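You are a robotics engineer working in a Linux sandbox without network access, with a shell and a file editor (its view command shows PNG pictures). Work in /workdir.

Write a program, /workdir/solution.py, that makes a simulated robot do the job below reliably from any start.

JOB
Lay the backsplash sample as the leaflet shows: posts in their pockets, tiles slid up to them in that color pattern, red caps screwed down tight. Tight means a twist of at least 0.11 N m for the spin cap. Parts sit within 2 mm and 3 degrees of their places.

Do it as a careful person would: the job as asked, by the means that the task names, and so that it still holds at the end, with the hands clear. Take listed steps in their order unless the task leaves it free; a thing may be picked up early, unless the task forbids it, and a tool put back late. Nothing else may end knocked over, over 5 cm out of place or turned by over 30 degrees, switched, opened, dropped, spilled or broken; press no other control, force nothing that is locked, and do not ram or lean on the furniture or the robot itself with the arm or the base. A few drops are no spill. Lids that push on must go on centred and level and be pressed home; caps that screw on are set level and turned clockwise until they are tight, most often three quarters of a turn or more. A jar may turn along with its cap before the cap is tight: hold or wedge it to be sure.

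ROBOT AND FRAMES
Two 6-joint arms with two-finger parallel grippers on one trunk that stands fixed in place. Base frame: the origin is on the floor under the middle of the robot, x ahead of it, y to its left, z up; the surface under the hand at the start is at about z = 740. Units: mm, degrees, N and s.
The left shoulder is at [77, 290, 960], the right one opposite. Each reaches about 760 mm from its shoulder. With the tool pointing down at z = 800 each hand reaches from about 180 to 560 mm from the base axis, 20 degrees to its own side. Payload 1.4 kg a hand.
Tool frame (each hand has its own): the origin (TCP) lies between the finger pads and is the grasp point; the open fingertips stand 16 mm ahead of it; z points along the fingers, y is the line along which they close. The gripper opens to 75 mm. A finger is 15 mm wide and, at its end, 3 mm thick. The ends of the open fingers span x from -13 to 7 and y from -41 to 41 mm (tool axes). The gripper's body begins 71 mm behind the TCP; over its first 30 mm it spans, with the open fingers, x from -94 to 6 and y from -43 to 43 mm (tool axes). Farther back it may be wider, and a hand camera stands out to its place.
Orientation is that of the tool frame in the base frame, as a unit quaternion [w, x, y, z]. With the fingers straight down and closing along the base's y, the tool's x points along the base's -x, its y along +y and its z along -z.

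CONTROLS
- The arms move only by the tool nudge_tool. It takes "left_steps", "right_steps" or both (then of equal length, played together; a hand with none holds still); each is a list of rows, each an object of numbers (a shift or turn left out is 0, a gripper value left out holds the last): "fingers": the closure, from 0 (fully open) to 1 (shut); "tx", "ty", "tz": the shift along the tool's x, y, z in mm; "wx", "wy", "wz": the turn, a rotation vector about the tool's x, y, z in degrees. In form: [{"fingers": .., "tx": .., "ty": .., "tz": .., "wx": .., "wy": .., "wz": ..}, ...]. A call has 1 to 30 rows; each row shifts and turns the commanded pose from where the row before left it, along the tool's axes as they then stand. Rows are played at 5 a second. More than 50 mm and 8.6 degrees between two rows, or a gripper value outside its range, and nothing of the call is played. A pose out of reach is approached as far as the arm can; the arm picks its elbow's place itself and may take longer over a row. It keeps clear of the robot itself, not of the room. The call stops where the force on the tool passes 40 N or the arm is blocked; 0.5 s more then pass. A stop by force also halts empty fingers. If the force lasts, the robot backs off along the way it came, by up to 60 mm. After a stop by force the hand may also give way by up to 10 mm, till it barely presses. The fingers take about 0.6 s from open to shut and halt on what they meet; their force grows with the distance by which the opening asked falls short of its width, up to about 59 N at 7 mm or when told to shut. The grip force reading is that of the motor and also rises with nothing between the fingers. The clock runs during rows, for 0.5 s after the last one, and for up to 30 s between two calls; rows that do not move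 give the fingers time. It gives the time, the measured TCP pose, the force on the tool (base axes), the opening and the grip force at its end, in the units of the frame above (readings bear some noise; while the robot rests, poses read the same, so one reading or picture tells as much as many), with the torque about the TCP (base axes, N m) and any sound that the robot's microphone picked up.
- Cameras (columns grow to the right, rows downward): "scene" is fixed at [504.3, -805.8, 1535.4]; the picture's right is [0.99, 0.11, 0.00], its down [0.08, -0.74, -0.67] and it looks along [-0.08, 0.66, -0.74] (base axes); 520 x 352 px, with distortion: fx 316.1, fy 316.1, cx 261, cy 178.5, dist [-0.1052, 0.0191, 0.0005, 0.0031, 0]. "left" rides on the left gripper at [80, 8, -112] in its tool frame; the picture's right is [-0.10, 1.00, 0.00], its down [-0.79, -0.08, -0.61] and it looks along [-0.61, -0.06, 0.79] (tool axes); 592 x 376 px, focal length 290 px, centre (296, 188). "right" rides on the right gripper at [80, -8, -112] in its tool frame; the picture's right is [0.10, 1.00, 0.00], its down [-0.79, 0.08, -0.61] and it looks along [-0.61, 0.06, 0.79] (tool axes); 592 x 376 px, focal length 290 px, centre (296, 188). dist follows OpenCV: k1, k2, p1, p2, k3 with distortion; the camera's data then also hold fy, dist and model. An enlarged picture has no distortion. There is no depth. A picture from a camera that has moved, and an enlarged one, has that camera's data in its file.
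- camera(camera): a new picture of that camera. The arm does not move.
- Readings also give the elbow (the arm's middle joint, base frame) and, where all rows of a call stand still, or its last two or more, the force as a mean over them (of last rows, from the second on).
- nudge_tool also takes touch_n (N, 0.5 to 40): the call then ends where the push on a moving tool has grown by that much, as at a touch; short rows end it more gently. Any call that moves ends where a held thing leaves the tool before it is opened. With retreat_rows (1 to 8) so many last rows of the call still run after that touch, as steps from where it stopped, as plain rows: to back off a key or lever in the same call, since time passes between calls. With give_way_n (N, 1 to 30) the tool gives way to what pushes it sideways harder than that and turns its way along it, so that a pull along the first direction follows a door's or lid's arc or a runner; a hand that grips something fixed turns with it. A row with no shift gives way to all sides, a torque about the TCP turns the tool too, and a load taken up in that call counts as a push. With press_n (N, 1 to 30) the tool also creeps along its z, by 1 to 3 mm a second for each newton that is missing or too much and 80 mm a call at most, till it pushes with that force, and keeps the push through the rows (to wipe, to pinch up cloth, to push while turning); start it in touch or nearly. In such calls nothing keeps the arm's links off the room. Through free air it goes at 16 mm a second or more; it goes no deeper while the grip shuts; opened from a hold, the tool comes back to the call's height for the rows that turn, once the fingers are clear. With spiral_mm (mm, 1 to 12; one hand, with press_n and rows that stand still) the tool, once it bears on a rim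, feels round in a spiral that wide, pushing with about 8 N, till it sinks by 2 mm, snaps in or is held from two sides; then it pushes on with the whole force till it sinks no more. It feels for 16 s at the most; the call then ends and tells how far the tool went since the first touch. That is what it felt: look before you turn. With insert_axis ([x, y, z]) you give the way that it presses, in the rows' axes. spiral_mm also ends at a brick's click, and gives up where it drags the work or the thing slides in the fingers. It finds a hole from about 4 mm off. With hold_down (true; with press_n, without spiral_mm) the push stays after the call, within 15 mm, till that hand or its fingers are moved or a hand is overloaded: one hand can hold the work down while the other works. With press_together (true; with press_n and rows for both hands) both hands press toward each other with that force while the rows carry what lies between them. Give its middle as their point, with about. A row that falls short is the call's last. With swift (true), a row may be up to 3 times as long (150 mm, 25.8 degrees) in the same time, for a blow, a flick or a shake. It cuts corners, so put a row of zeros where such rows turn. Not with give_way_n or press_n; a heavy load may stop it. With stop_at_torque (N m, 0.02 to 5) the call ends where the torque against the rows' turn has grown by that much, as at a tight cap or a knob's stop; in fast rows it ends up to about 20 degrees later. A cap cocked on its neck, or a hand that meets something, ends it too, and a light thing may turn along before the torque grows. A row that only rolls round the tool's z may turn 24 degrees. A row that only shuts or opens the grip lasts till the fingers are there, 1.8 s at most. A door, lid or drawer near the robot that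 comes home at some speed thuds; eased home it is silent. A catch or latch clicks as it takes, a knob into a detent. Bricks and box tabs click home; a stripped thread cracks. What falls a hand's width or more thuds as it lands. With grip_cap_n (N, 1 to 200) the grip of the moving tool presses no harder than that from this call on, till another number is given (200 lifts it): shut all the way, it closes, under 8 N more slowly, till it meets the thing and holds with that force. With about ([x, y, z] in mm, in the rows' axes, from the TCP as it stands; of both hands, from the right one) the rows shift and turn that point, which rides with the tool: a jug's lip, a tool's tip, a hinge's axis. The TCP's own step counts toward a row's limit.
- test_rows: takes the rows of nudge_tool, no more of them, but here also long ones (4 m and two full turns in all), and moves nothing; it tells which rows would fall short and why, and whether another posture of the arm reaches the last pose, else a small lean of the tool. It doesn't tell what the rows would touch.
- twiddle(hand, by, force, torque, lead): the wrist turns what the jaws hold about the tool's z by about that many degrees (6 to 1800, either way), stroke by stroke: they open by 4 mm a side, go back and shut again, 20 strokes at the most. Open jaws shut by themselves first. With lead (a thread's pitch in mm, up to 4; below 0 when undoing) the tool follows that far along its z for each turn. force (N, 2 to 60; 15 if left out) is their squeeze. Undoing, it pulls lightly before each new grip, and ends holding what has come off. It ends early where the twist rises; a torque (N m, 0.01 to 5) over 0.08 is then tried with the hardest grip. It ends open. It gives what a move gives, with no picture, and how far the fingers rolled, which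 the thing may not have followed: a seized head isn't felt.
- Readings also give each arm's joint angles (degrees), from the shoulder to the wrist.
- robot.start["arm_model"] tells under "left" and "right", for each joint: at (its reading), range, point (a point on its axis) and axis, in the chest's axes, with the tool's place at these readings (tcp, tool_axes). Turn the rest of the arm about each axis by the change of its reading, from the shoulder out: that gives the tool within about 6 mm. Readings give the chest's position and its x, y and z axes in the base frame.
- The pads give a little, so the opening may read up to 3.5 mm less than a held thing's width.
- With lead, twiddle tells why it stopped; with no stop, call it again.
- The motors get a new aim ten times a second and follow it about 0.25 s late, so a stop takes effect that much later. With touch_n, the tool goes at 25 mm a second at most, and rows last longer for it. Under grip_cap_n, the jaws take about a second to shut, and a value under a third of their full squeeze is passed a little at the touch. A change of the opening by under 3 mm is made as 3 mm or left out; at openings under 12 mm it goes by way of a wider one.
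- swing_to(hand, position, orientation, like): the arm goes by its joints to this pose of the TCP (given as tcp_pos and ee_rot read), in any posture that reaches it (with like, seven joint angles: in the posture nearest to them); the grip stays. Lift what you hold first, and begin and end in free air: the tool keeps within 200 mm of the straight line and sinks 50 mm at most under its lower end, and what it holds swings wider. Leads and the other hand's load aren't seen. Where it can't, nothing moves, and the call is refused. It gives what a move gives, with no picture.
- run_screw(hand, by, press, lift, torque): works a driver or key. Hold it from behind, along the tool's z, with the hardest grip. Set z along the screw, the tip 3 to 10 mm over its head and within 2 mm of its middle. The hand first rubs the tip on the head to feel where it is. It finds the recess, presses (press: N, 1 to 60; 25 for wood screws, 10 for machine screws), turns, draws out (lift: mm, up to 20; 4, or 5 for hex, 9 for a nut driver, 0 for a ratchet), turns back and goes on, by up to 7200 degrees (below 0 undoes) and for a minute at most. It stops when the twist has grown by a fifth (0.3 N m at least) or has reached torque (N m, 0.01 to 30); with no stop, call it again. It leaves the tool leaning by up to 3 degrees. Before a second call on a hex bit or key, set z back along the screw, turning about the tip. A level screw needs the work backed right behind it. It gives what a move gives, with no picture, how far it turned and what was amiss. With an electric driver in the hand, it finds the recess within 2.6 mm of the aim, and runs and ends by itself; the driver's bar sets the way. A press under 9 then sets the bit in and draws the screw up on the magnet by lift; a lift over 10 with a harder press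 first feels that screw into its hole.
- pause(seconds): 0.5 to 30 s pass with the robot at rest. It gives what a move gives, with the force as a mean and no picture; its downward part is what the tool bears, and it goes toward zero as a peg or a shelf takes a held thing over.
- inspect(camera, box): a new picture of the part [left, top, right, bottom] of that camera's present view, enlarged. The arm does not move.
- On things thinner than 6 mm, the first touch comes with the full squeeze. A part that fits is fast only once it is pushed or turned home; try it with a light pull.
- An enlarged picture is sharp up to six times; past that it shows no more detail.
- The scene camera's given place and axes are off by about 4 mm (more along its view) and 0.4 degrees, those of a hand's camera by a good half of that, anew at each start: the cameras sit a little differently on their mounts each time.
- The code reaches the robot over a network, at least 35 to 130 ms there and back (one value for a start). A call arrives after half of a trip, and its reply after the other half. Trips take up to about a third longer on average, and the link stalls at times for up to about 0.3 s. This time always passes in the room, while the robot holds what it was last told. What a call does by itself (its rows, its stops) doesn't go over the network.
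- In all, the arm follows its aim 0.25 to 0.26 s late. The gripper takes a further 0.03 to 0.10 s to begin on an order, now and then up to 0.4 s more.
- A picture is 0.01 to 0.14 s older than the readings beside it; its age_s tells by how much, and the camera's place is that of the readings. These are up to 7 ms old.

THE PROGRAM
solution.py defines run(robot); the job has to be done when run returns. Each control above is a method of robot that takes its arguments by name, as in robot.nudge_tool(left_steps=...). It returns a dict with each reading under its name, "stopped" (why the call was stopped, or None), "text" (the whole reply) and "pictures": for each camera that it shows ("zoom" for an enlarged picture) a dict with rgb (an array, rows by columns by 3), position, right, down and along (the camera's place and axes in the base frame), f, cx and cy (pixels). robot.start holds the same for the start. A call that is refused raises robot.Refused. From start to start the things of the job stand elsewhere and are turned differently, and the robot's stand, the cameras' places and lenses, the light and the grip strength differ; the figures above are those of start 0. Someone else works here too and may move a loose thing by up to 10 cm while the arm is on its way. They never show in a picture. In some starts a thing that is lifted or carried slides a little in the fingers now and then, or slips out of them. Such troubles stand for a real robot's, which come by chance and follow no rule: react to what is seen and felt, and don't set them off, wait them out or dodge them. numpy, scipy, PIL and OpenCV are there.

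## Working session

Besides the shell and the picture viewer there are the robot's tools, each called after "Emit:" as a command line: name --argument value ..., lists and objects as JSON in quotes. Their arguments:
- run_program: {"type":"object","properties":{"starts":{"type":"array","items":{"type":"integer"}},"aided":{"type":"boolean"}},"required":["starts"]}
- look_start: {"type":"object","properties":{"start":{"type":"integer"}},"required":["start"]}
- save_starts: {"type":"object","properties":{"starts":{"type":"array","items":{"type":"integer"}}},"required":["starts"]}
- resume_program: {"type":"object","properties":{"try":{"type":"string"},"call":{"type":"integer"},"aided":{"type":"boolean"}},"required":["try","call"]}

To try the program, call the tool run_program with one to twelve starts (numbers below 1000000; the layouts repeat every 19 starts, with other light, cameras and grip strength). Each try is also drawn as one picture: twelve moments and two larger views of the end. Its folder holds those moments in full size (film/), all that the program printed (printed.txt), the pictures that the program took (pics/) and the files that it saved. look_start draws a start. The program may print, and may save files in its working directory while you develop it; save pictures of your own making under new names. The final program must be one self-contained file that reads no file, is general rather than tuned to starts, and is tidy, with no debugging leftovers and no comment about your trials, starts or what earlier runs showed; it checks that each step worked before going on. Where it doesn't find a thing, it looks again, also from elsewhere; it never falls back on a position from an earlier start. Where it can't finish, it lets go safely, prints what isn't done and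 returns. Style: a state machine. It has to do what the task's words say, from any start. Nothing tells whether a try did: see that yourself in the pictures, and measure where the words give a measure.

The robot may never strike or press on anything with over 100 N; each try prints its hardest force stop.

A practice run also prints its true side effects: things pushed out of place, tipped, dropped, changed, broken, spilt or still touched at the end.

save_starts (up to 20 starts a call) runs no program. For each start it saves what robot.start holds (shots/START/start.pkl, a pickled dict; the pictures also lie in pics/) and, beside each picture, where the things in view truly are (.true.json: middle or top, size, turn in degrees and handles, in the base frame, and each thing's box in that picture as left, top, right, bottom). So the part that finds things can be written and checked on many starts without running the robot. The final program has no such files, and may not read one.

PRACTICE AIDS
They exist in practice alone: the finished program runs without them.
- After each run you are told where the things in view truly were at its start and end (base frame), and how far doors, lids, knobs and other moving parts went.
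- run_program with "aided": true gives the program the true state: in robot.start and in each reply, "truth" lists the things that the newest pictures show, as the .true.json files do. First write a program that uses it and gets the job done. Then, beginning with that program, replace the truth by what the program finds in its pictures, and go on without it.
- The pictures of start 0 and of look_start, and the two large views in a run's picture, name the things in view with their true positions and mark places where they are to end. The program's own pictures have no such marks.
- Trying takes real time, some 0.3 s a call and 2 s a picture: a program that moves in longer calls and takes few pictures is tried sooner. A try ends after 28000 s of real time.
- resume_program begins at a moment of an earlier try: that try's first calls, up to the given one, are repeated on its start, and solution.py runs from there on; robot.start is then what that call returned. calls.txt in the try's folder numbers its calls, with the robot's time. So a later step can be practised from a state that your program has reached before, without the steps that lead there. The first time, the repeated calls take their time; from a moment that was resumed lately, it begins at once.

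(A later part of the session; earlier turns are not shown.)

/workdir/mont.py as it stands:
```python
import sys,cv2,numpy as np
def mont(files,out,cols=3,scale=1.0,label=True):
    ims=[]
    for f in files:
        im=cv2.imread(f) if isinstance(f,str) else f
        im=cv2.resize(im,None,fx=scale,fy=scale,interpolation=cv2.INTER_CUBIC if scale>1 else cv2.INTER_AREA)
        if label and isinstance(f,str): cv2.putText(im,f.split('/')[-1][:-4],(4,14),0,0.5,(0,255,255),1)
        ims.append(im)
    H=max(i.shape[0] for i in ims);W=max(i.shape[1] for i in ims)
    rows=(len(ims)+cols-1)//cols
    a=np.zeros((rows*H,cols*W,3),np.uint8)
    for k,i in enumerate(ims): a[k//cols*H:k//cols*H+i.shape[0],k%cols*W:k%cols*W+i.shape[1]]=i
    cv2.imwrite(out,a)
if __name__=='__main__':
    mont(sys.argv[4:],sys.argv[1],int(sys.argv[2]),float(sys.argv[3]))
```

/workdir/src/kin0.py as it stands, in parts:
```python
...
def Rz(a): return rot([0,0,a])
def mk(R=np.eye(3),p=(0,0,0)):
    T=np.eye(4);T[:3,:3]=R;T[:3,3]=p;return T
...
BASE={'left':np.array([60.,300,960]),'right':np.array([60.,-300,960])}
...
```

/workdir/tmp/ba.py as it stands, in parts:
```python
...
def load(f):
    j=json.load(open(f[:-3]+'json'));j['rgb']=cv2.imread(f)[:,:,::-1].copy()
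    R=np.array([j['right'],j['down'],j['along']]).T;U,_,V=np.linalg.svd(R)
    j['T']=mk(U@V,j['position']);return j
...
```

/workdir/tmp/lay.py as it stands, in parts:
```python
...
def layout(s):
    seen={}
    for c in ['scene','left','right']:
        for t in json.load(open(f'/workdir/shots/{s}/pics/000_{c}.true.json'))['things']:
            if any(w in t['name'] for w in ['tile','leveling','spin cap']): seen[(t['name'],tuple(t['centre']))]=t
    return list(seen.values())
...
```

View /workdir/start0/pics/000_scene.png

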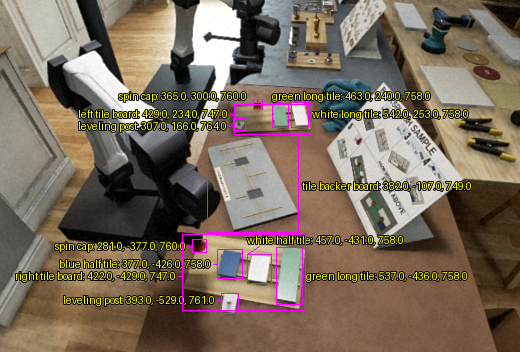

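```bash
cd /workdir && ls runs/009_start1/pics; python3 mont.py tmp/m.png 4 0.8 $(ls runs/009_start*/pics/*zoom.png); python3 -c "
from PIL import Image; print(Image.open('/workdir/tmp/m.png').size)"; cat tmp/lay.py; cat tmp/ba.py; cat tmp/ba2.py
```

```text
000_left.json
000_left.png
000_right.json
000_right.png
000_scene.json
000_scene.png
002_left.json
002_left.png
003_right.json
003_right.png
005_left.json
005_left.png
006_right.json
006_right.png
008_left.json
008_left.png
009_right.json
009_right.png
012_left.json
012_left.png
013_right.json
013_right.png
015_left.json
015_left.png
016_right.json
016_right.png
017_zoom.json
017_zoom.png
(1664, 846)
import sys,json
sys.path.insert(0,'/workdir/src')
from kin0 import *
def layout(s):
    seen={}
    for c in ['scene','left','right']:
        for t in json.load(open(f'/workdir/shots/{s}/pics/000_{c}.true.json'))['things']:
            if any(w in t['name'] for w in ['tile','leveling','spin cap']): seen[(t['name'],tuple(t['centre']))]=t
    return list(seen.values())
def margin(h,T):
    q=ik(h,T)
    if q is None: return -99
    lo=LO.copy();lo[2]=22
    return min((q-lo).min(),(HI-q).min())
import sys,json,glob,cv2,pickle
sys.path.insert(0,'/workdir');sys.path.insert(0,'/workdir/src')
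from kin0 import *
from mont import mont
from scipy.optimize import least_squares
def load(f):
    j=json.load(open(f[:-3]+'json'));j['rgb']=cv2.imread(f)[:,:,::-1].copy()
    R=np.array([j['right'],j['down'],j['along']]).T;U,_,V=np.linalg.svd(R)
    j['T']=mk(U@V,j['position']);return j
def proj(j,T,P):
    c=P@T[:3,:3].T+T[:3,3]
    return np.stack([j['cx']+j['f']*c[:,0]/c[:,2],j['cy']+j['f']*c[:,1]/c[:,2]],1)
def segs(g):
    h=g['h']/2;S=[]
    for s in (-1,1):
        S+=[('rib',(s*g['ex'],-g['ey'],h),(s*g['ex'],g['ey'],h)),('rib',(s*g['fx'],-27,h),(s*g['fx'],-55,h)),('rib',(s*98,0,h),(s*148,0,h))]
        a,b,c=g['pw']/2,g['pl']/2,s*g['px']
        q=[(c-a,-b,0),(c+a,-b,0),(c+a,b,0),(c-a,b,0)]
        S+=[('pocket',q[i],q[(i+1)%4]) for i in range(4)]
    S+=[('rib',(-54,0,h),(54,0,h)),('rib',(0,4,h),(0,55,h))]
    q=[(-185,-100,0),(185,-100,0),(185,100,0),(-185,100,0)]
    S+=[('rim',q[i],q[(i+1)%4]) for i in range(4)]
    return S
G=dict(h=3.,ex=152.,ey=60.,fx=76.,pw=36.,pl=46.,px=76.)
if __name__=='__main__':
    TB=mk(Rz(-65),[382,-107,755]);out=[]
    for f in sorted(glob.glob('runs/006_start0/pics/0[0-3][0-9]_right.png'))[1:]:
        j=load(f);T=inv(j['T'])@TB;im=j['rgb'][:,:,::-1].copy()
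        for k,a,b in segs(G):
            P=np.linspace(a,b,30);z=(P@T[:3,:3].T+T[:3,3])[:,2]
            for u in proj(j,T,P[z>10]): cv2.circle(im,(int(u[0]),int(u[1])),1,(0,0,255),-1)
        out.append(im)
    mont(out,'tmp/m.png',4,0.8)
from ba import *
from scipy.ndimage import gaussian_filter1d
run=sys.argv[1];TB=mk(Rz(-65),[382,-107,755])
files=sorted(glob.glob(run+'/pics/0[0-3][0-9]_right.png'))[1:]
pics=[load(f) for f in files]
mx=np.max([p['rgb'].max(2) for p in pics],0)
med=np.percentile([p['rgb'].max(2) for p in pics],80,axis=0)
grip=(med<75).astype(np.uint8);grip[290:]=1
grip=cv2.dilate(cv2.morphologyEx(grip,cv2.MORPH_CLOSE,np.ones((15,15))),np.ones((9,9)))
zooms={}
for k,f in enumerate(files):
    n=int(f.split('/')[-1][:3]);g=f'{run}/pics/{n+1:03d}_zoom.png'
    if glob.glob(g): zooms[k]=load(g)
def sample(im,uv): return cv2.remap(im,(uv[...,0]-.5).astype(np.float32),(uv[...,1]-.5).astype(np.float32),cv2.INTER_LINEAR,borderMode=cv2.BORDER_REPLICATE)
def match(j,T,g,rng,base):
    out=[];im=j['rgb'].astype(np.float32);zf=j['f']/base['f']
    for si,(k,a,b) in enumerate(segs(g)):
        a=np.array(a,float);b=np.array(b,float);L=np.linalg.norm(b-a);n=int(L/(3 if k!='rim' else 6))
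        s=(np.arange(n)+.5)/n
        if k=='pocket': s=s[(abs(s-.5)*L>3.5)&(abs(s-.5)*L<L/2-2)]
        P=a+s[:,None]*(b-a);z=(P@T[:3,:3].T+T[:3,3])[:,2]
        uv=proj(j,T,P);t=proj(j,T,P+(b-a)/L*.1)-uv;t/=np.linalg.norm(t,axis=1)[:,None];nn=np.stack([-t[:,1],t[:,0]],1)
        ub=proj(base,T,P);ok=(z>20)&(uv[:,0]>6)&(uv[:,0]<586)&(uv[:,1]>6)&(uv[:,1]<370)
        ok[ok]&=grip[np.clip(ub[ok,1].astype(int),0,375),np.clip(ub[ok,0].astype(int),0,591)]==0
        if not ok.any(): continue
        R=rng*zf;off=np.arange(-R-8*zf,R+8*zf+.01,.25*zf**.5)
        pr=sample(im,uv[ok,None]+off[None,:,None]*nn[ok,None])
        if k=='rib':
            y=(np.minimum(pr[...,0],pr[...,1]*1.25)-pr[...,2])/(pr.sum(-1)/3+15)
            y=np.clip(y-np.median(y,1,keepdims=True),0,None)
            w=np.clip((y/(y.max(1,keepdims=True)+1e-6)-.35)/.3,0,1);d=(w*off).sum(1)/(w.sum(1)+1e-6);good=(y.max(1)>.25)&(abs(d)<R)&(np.sqrt((w*(off-d[:,None])**2).sum(1)/(w.sum(1)+1e-6))<4*zf)
        else:
            e=gaussian_filter1d(pr,3,axis=1,order=1)
            e=e.sum(-1) if k=='pocket' else -e[...,2]
            e[:,abs(off)>R]=0;i=e.argmax(1);r=np.arange(len(i));i=np.clip(i,1,len(off)-2)
            d=off[i]+(off[1]-off[0])*.5*(e[r,i-1]-e[r,i+1])/(e[r,i-1]-2*e[r,i]+e[r,i+1]-1e-9);good=(e.max(1)>1)&(abs(d)<R-.3)
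        out.append((si,s[ok][good],(uv[ok]+d[:,None]*nn[ok])[good],nn[ok][good]))
    return out
def res(j,T,S,M):
    r=[]
    for si,s,uv,nn in M:
        k,a,b=S[si];a=np.array(a);b=np.array(b)
        r.append(((proj(j,T,a+s[:,None]*(b-a))-uv)*nn).sum(1)/(j['f']/290)**.5)
    return np.concatenate(r) if r else np.zeros(0)
def upd(T,x): return mk(rot(x[3:]),x[:3])@T
Ts=[inv(j['T'])@TB for j in pics];g=dict(G)
def zT(k,T): return inv(zooms[k]['T'])@pics[k]['T']@T
for rng in (16,10,6,3):
    for k,j in enumerate(pics):
        M=match(j,Ts[k],g,rng,j);S=segs(g)
        Ts[k]=upd(Ts[k],least_squares(lambda x:np.r_[res(j,upd(Ts[k],x),S,M),x/10],np.zeros(6),loss='cauchy',f_scale=rng/5).x)
keys=list(G)
for it in range(3):
    Ms=[match(j,Ts[k],g,2.5,j) for k,j in enumerate(pics)];Mz={k:match(z,Ts[k],g,1.5,pics[k]) for k,z in zooms.items()}
    def F(x):
        S=segs(dict(zip(keys,x[:7])));r=[(x[:7]-[g[k] for k in keys])*.1]
        for k,j in enumerate(pics):
            T=upd(Ts[k],x[7+6*k:13+6*k]);r.append(res(j,T,S,Ms[k]))
            if k in zooms: r.append(res(zooms[k],T,S,Mz[k]))
        return np.concatenate(r)
    o=least_squares(F,np.r_[[g[k] for k in keys],np.zeros(6*len(pics))],loss='cauchy',f_scale=.3,max_nfev=15)
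    g=dict(zip(keys,o.x[:7]));Ts=[upd(Ts[k],o.x[7+6*k:13+6*k]) for k in range(len(pics))]
    print({k:round(v,2) for k,v in g.items()},np.median(abs(o.fun)))
log=pickle.load(open(run+'/log.pkl','rb'));rd=[log[i-1]['r'] for i,l in enumerate(log) if l['name']=='camera']
D=[]
for k,j in enumerate(pics):
    C=TB@inv(Ts[k]);Tt=pose(rd[k],'right');X=inv(Tt)@j['T'];true=C@inv(X)
    print(joints(rd[k],'right'),'dp',true[:3,3]-Tt[:3,3],'dr',rv(true[:3,:3]@Tt[:3,:3].T),'dq',ik('right',true)-ik('right',Tt))
    D.append(dict(Tco=Ts[k],read=Tt,cam=j['T'],q=joints(rd[k],'right'),file=files[k]))
pickle.dump((D,g),open(run+'/ba.pkl','wb'))
# top views
acc=[]
for k,j in enumerate(pics):
    X,Y=np.meshgrid(np.arange(-200,200,.25),np.arange(110,-110,-.25));P=np.stack([X,Y,X*0+g['h']/2],-1).reshape(-1,3)
    uv=proj(j,Ts[k],P).reshape(X.shape+(2,));im=sample(j['rgb'],uv).astype(float)
    bad=(sample(grip,uv)>0)|(uv[...,0]<0)|(uv[...,1]<0)|(uv[...,0]>592)|(uv[...,1]>376);im[bad]=np.nan;acc.append(im.astype(np.float32))
top=np.nan_to_num(np.nanmedian(acc,0)).astype(np.uint8)[:,:,::-1].copy()
for y in range(-100,101,10): cv2.line(top,(0,int((110-y)*4)),(1600,int((110-y)*4)),(255,0,0) if y%50 else (0,0,255),1)
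cv2.imwrite('tmp/top.png',top)
```

View /workdir/tmp/m.png

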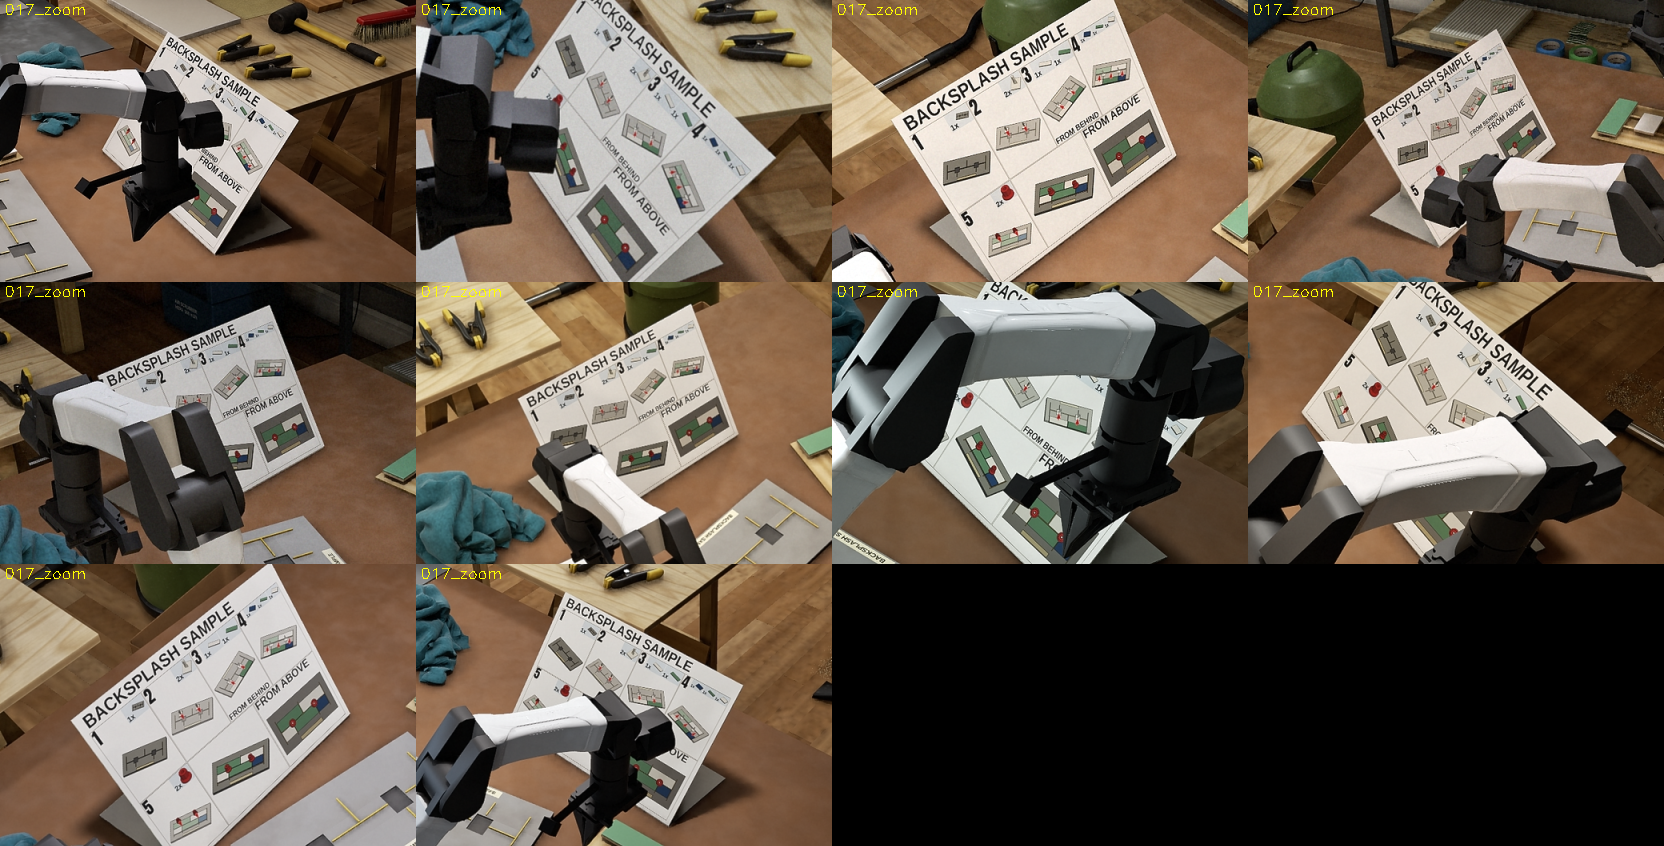

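```bash
cd /workdir && python3 mont.py tmp/m.png 4 0.8 $(ls runs/009_start1/pics/0{02,05,08,12,15}_left.png runs/009_start1/pics/0{03,06,09,13,16}_right.png runs/009_start7/pics/0{02,05,08,12,15}_left.png runs/009_start7/pics/0{03,06,09,13,16}_right.png); python3 - <<'E'
import sys
sys.path.insert(0,'/workdir/tmp')
from lay import *
for s in range(19):
    print(s)
    for t in sorted(layout(s),key=lambda t:t['name']):
        print('   ',t['name'],t['centre'],{k:v for k,v in t.items() if k not in('name','centre','box','size')})
    if s>0: break
E
```

```text
0
    blue half tile [377.0, -426.0, 758.0] {'yaw': -94.0, 'tilt': 0, 'foot_top_z': [754.0, 762.0]}
    green long tile [537.0, -436.0, 758.0] {'yaw': -94.0, 'tilt': 0, 'foot_top_z': [754.0, 762.0]}
    green long tile [463.0, 240.0, 758.0] {'yaw': -80.0, 'tilt': 0, 'foot_top_z': [754.0, 762.0]}
    left tile board [429.0, 234.0, 747.0] {'yaw': -80.0, 'tilt': 0, 'foot_top_z': [740.0, 754.0]}
    leveling post [307.0, 166.0, 764.0] {'yaw': 167.0, 'tilt': 0, 'foot_top_z': [746.0, 781.0]}
    leveling post [393.0, -529.0, 761.0] {'yaw': 178.0, 'tilt': 10, 'foot_top_z': [740.0, 782.0]}
    right tile board [422.0, -429.0, 747.0] {'yaw': -94.0, 'tilt': 0, 'foot_top_z': [740.0, 754.0]}
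    spin cap [365.0, 300.0, 760.0] {'yaw': 40.0, 'tilt': 0, 'foot_top_z': [746.0, 775.0]}
    spin cap [281.0, -377.0, 760.0] {'yaw': 157.0, 'tilt': 0, 'foot_top_z': [746.0, 775.0]}
    tile backer board [382.0, -107.0, 749.0] {'yaw': -65.0, 'tilt': 0, 'foot_top_z': [740.0, 758.0]}
    white half tile [457.0, -431.0, 758.0] {'yaw': -94.0, 'tilt': 0, 'foot_top_z': [754.0, 762.0]}
    white long tile [542.0, 253.0, 758.0] {'yaw': -80.0, 'tilt': 0, 'foot_top_z': [754.0, 762.0]}
1
    blue half tile [376.0, -544.0, 758.0] {'yaw': -79.0, 'tilt': 0, 'foot_top_z': [754.0, 762.0]}
    green long tile [533.0, -512.0, 758.0] {'yaw': -79.0, 'tilt': 0, 'foot_top_z': [754.0, 762.0]}
    green long tile [430.0, 205.0, 758.0] {'yaw': -90.0, 'tilt': 0, 'foot_top_z': [754.0, 762.0]}
    left tile board [395.0, 205.0, 747.0] {'yaw': -90.0, 'tilt': 0, 'foot_top_z': [740.0, 754.0]}
    leveling post [307.0, 226.0, 764.0] {'yaw': -152.0, 'tilt': 0, 'foot_top_z': [746.0, 781.0]}
    leveling post [354.0, -456.0, 763.0] {'yaw': -149.0, 'tilt': 13, 'foot_top_z': [740.0, 786.0]}
    right tile board [421.0, -535.0, 747.0] {'yaw': -79.0, 'tilt': 0, 'foot_top_z': [740.0, 754.0]}
    spin cap [238.0, 227.0, 759.0] {'yaw': -111.0, 'tilt': 16, 'foot_top_z': [738.0, 780.0]}
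    spin cap [416.0, -453.0, 760.0] {'yaw': -112.0, 'tilt': 0, 'foot_top_z': [746.0, 775.0]}
    tile backer board [384.0, -96.0, 749.0] {'yaw': -98.0, 'tilt': 0, 'foot_top_z': [740.0, 758.0]}
    white half tile [455.0, -528.0, 758.0] {'yaw': -79.0, 'tilt': 0, 'foot_top_z': [754.0, 762.0]}
    white long tile [510.0, 205.0, 758.0] {'yaw': -90.0, 'tilt': 0, 'foot_top_z': [754.0, 762.0]}ls: cannot access 'runs/009_start7/pics/008_left.png': No such file or directory
ls: cannot access 'runs/009_start7/pics/009_right.png': No such file or directory
```

View /workdir/tmp/m.png

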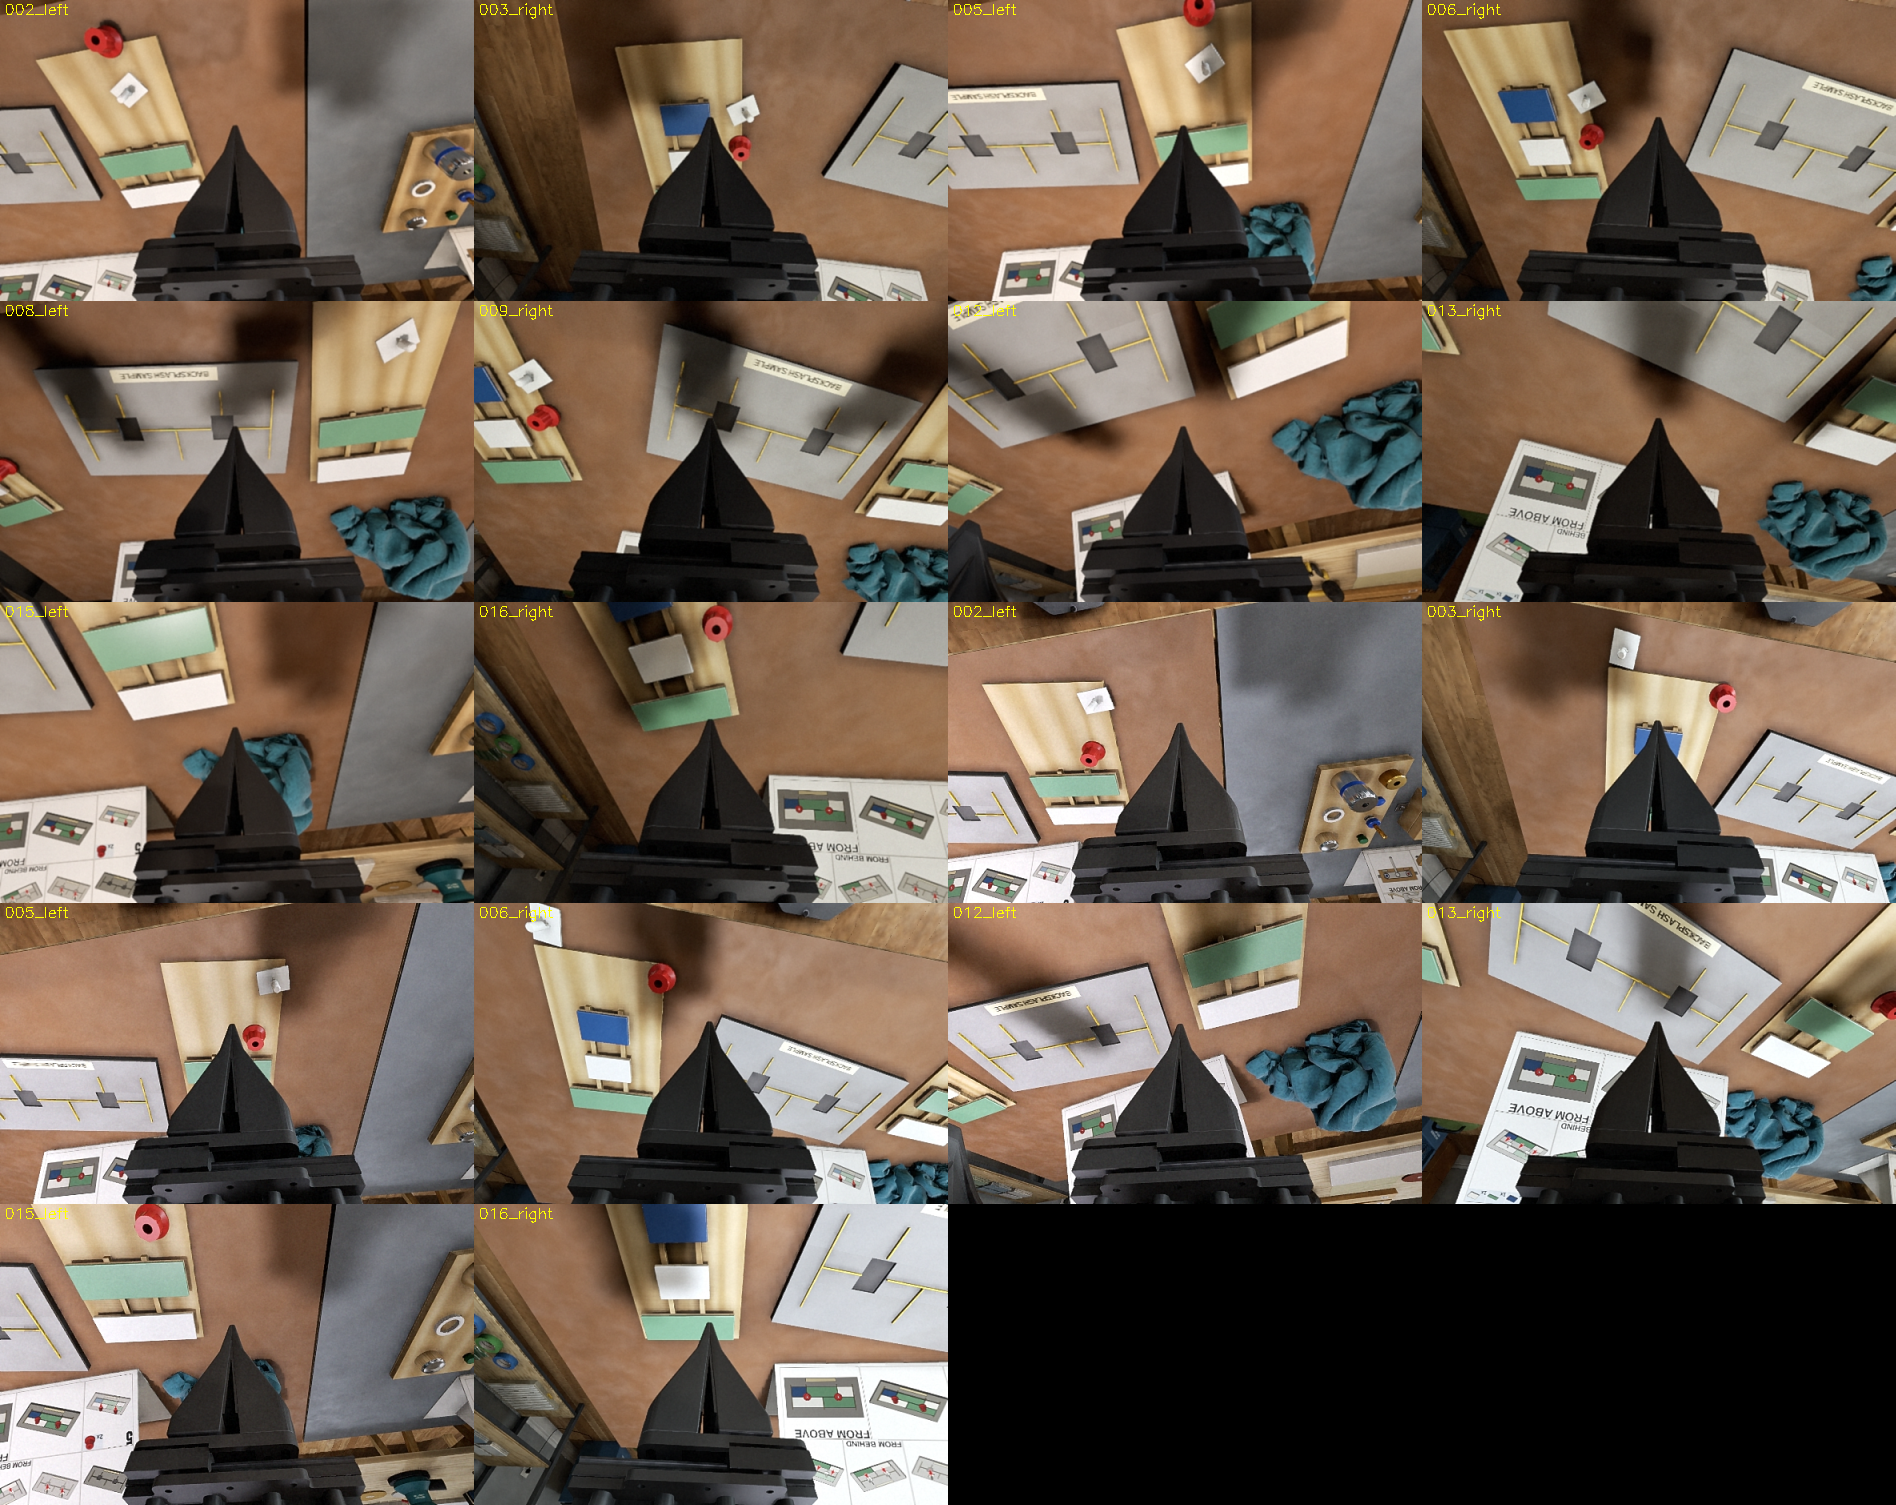

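```bash
cd /workdir && python3 - <<'E'
import sys,pickle,glob
sys.path.insert(0,'/workdir/tmp')
from lay import *
for s in range(19):
    L=layout(s)
    b=[t for t in L if 'backer' in t['name']][0]
    TB=mk(Rz(b['yaw']),b['centre'])
    def d(p): return '%d/%d'%tuple(np.hypot(*(np.array(p[:2])-BASE[h][:2])) for h in ('left','right'))
    slots=[(-76,0),(76,0),(-76,45),(76,45),(-115,-45),(0,-45),(115,-45)]
    o=[d(TB@[x,y,0,1]) for x,y in slots]
    items=' '.join(''.join(w[0] for w in t['name'].split()[:2])+('L' if t['centre'][1]>b['centre'][1] else 'R')+'%d'%np.hypot(*(np.array(t['centre'][:2])-BASE['left' if t['centre'][1]>b['centre'][1] else 'right'][:2])) for t in sorted(L,key=lambda t:(t['centre'][1]<b['centre'][1],t['name'])) if 'board' not in t['name'])
    print(s,b['centre'][:2],b['yaw'],b['foot_top_z'][0],'P',*o[:2],'| G,W',*o[2:4],'| w,G,b',*o[4:],'\n      ',items)
E
```

```text
0 [382.0, -107.0] -65.0 740.0 P 445/390 593/375 | G,W 459/433 603/420 | w,G,b 397/362 510/330 624/337 
       glL407 lpL281 scL305 wlL484 bhR341 glR496 lpR404 scR234 whR418
1 [384.0, -96.0] -98.0 740.0 P 463/435 565/338 | G,W 500/467 596/378 | w,G,b 404/438 479/349 568/280 
       glL382 lpL257 scL192 wlL459 bhR399 glR518 lpR332 scR387 whR456
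2 [453.0, -5.0] 103.0 740.0 P 558/465 441/526 | G,W 534/422 410/488 | w,G,b 616/501 527/532 449/585 
       glL474 lpL357 scL279 wlL554 bhR385 glR545 lpR461 scR316 whR464
3 [317.0, -153.0] 99.0 740.0 P 592/278 450/330 | G,W 580/233 434/294 | w,G,b 644/321 538/338 436/389 
       glL335 scL252 wlL415 bhR333 glR481 lpR359 scR455 tlR642 whR406
4 [534.0, -80.0] -80.0 740.0 P 552/547 666/508 | G,W 586/588 694/553 | w,G,b 493/523 578/479 673/460 
       glL473 lpL362 scL292 wlL553 bhR401 glR558 lpR480 scR326 whR479
5 [402.0, -184.0] 89.0 740.0 P 655/343 533/393 | G,W 632/298 504/355 | w,G,b 712/384 620/403 536/452 
       glL374 lpL254 scL329 wlL449 bhR343 glR482 lpR315 scR442 whR410
6 [377.0, -16.0] -106.0 740.0 P 416/491 488/363 | G,W 458/513 525/393 | w,G,b 361/508 408/403 479/305 
       glL391 lpL297 scL318 wlL471 bhR298 glR457 lpR402 scR397 whR378
7 [500.0, -162.0] -101.0 740.0 P 597/501 684/430 | G,W 636/538 719/472 | w,G,b 538/491 601/422 678/375 
       glL437 lpL273 scL364 wlL516 bhR405 glR549 lpR347 scR289 whR476
8 [470.0, -111.0] 103.0 740.0 P 646/442 517/472 | G,W 626/397 492/431 | w,G,b 702/487 605/495 516/529 
       glL471 lpL385 scL303 wlL550 bhR453 glR604 lpR388 scR320 whR528
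9 [540.0, -12.0] -84.0 740.0 P 527/595 623/532 | G,W 566/634 656/575 | w,G,b 469/580 538/519 621/478 
       glL476 lpL368 scL278 wlL556 bhR427 glR572 lpR465 scR521 whR498
10 [545.0, -120.0] 91.0 740.0 P 694/497 593/547 | G,W 664/453 557/507 | w,G,b 753/536 675/559 609/605 
       glL524 lpL382 scL446 wlL603 bhR410 glR567 lpR317 scR462 whR488
11 [405.0, -248.0] -90.0 740.0 P 584/367 713/345 | G,W 612/410 735/390 | w,G,b 526/343 624/304 727/306 
       glL343 lpL310 scL269 wlL420 bhR387 glR517 lpR454 scR249 whR449
12 [363.0, -48.0] -99.0 740.0 P 416/454 513/340 | G,W 455/481 545/376 | w,G,b 358/464 427/365 514/281 
       glL319 lpL213 scL182 wlL399 bhR314 glR437 lpR277 scR255 whR372
13 [462.0, -225.0] -94.0 740.0 P 606/434 719/396 | G,W 639/475 748/441 | w,G,b 546/412 632/365 726/350 
       glL466 lpL295 scL343 wlL537 bhR401 glR535 lpR535 scR426 whR466
14 [374.0, -35.0] 93.0 740.0 P 519/369 404/460 | G,W 495/330 372/429 | w,G,b 577/395 489/447 414/520 
       glL388 lpL309 scL266 wlL457 bhR292 glR448 lpR213 scR329 whR370
15 [448.0, -131.0] 8.0 740.0 P 541/350 625/496 | G,W 501/367 591/509 | w,G,b 565/300 617/413 685/527 
       glL446 lpL312 scL450 wlL515 bhR422 glR563 lpR321 scR408 whR491
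16 [447.0, -44.0] -13.0 740.0 P 452/415 585/519 | G,W 429/452 568/549 | w,G,b 448/356 540/432 640/523 
       glL455 lpL242 scL322 wlL535 bhR434 glR571 lpR359 scR239 whR501
17 [531.0, -49.0] -99.0 740.0 P 555/582 624/491 | G,W 597/616 662/531 | w,G,b 499/579 546/498 611/433 
       glL472 lpL399 scL305 wlL551 bhR405 glR565 lpR370 scR371 whR485
18 [465.0, -118.0] 85.0 740.0 P 634/412 535/485 | G,W 604/370 499/450 | w,G,b 693/444 616/483 553/545 
       glL476 lpL327 scL390 wlL556 bhR403 glR556 lpR401 scR387 whR480
```

```bash
cd /workdir && python3 - <<'E'
import sys,pickle,glob,cv2
sys.path.insert(0,'/workdir/tmp')
from ba import *
log=pickle.load(open('runs/009_start7/log.pkl','rb'))
for l in log[:12]: print(l['n'],l['name'],l['r'].get('stopped'),len(l['r'].get('truth',[])))
print(log[1]['r']['truth'][:3]); print(log[1]['r'].keys())
print(open('runs/009_start7/calls.txt').read()[:1500])
E
ls runs/009_start7/pics | grep png | tr '\n' ' '; python3 mont.py tmp/m.png 4 0.8 $(ls runs/007_start0/pics/*.png | sed -n 4,27p)
```

```text
1 nudge_tool None 13
2 camera None 13
3 camera None 13
4 nudge_tool None 12
5 camera None 12
6 camera None 12
7 nudge_tool None 12
8 camera None 12
9 camera None 12
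10 nudge_tool None 14
11 camera None 14
12 camera None 14
[{'name': 'tile backer board', 'centre': [500.0, -162.0, 749.0], 'size': [370.0, 200.0, 18.0], 'yaw': -101.0, 'tilt': 0, 'foot_top_z': [740.0, 758.0]}, {'name': 'green long tile', 'centre': [573.0, -498.0, 758.0], 'size': [150.0, 50.0, 8.0], 'yaw': -89.0, 'tilt': 0, 'foot_top_z': [754.0, 762.0]}, {'name': 'white long tile', 'centre': [555.0, 151.0, 758.0], 'size': [150.0, 50.0, 8.0], 'yaw': -97.0, 'tilt': 0, 'foot_top_z': [754.0, 762.0]}]
dict_keys(['stopped', 'text', 'taken', 'truth'])
1 2.4 s nudge_tool
2 2.4 s camera
3 2.5 s camera
4 4.1 s nudge_tool
5 4.1 s camera
6 4.2 s camera
7 5.8 s nudge_tool
8 5.8 s camera
9 5.9 s camera
10 7.6 s nudge_tool
11 7.6 s camera
12 7.7 s camera
13 9.9 s nudge_tool
14 9.9 s camera
15 10.0 s camera
16 10.0 s inspect

000_left.png 000_right.png 000_scene.png 002_left.png 003_right.png 005_left.png 006_right.png 009_left.png 010_right.png 012_left.png 013_right.png 015_left.png 016_right.png 017_zoom.png 
```

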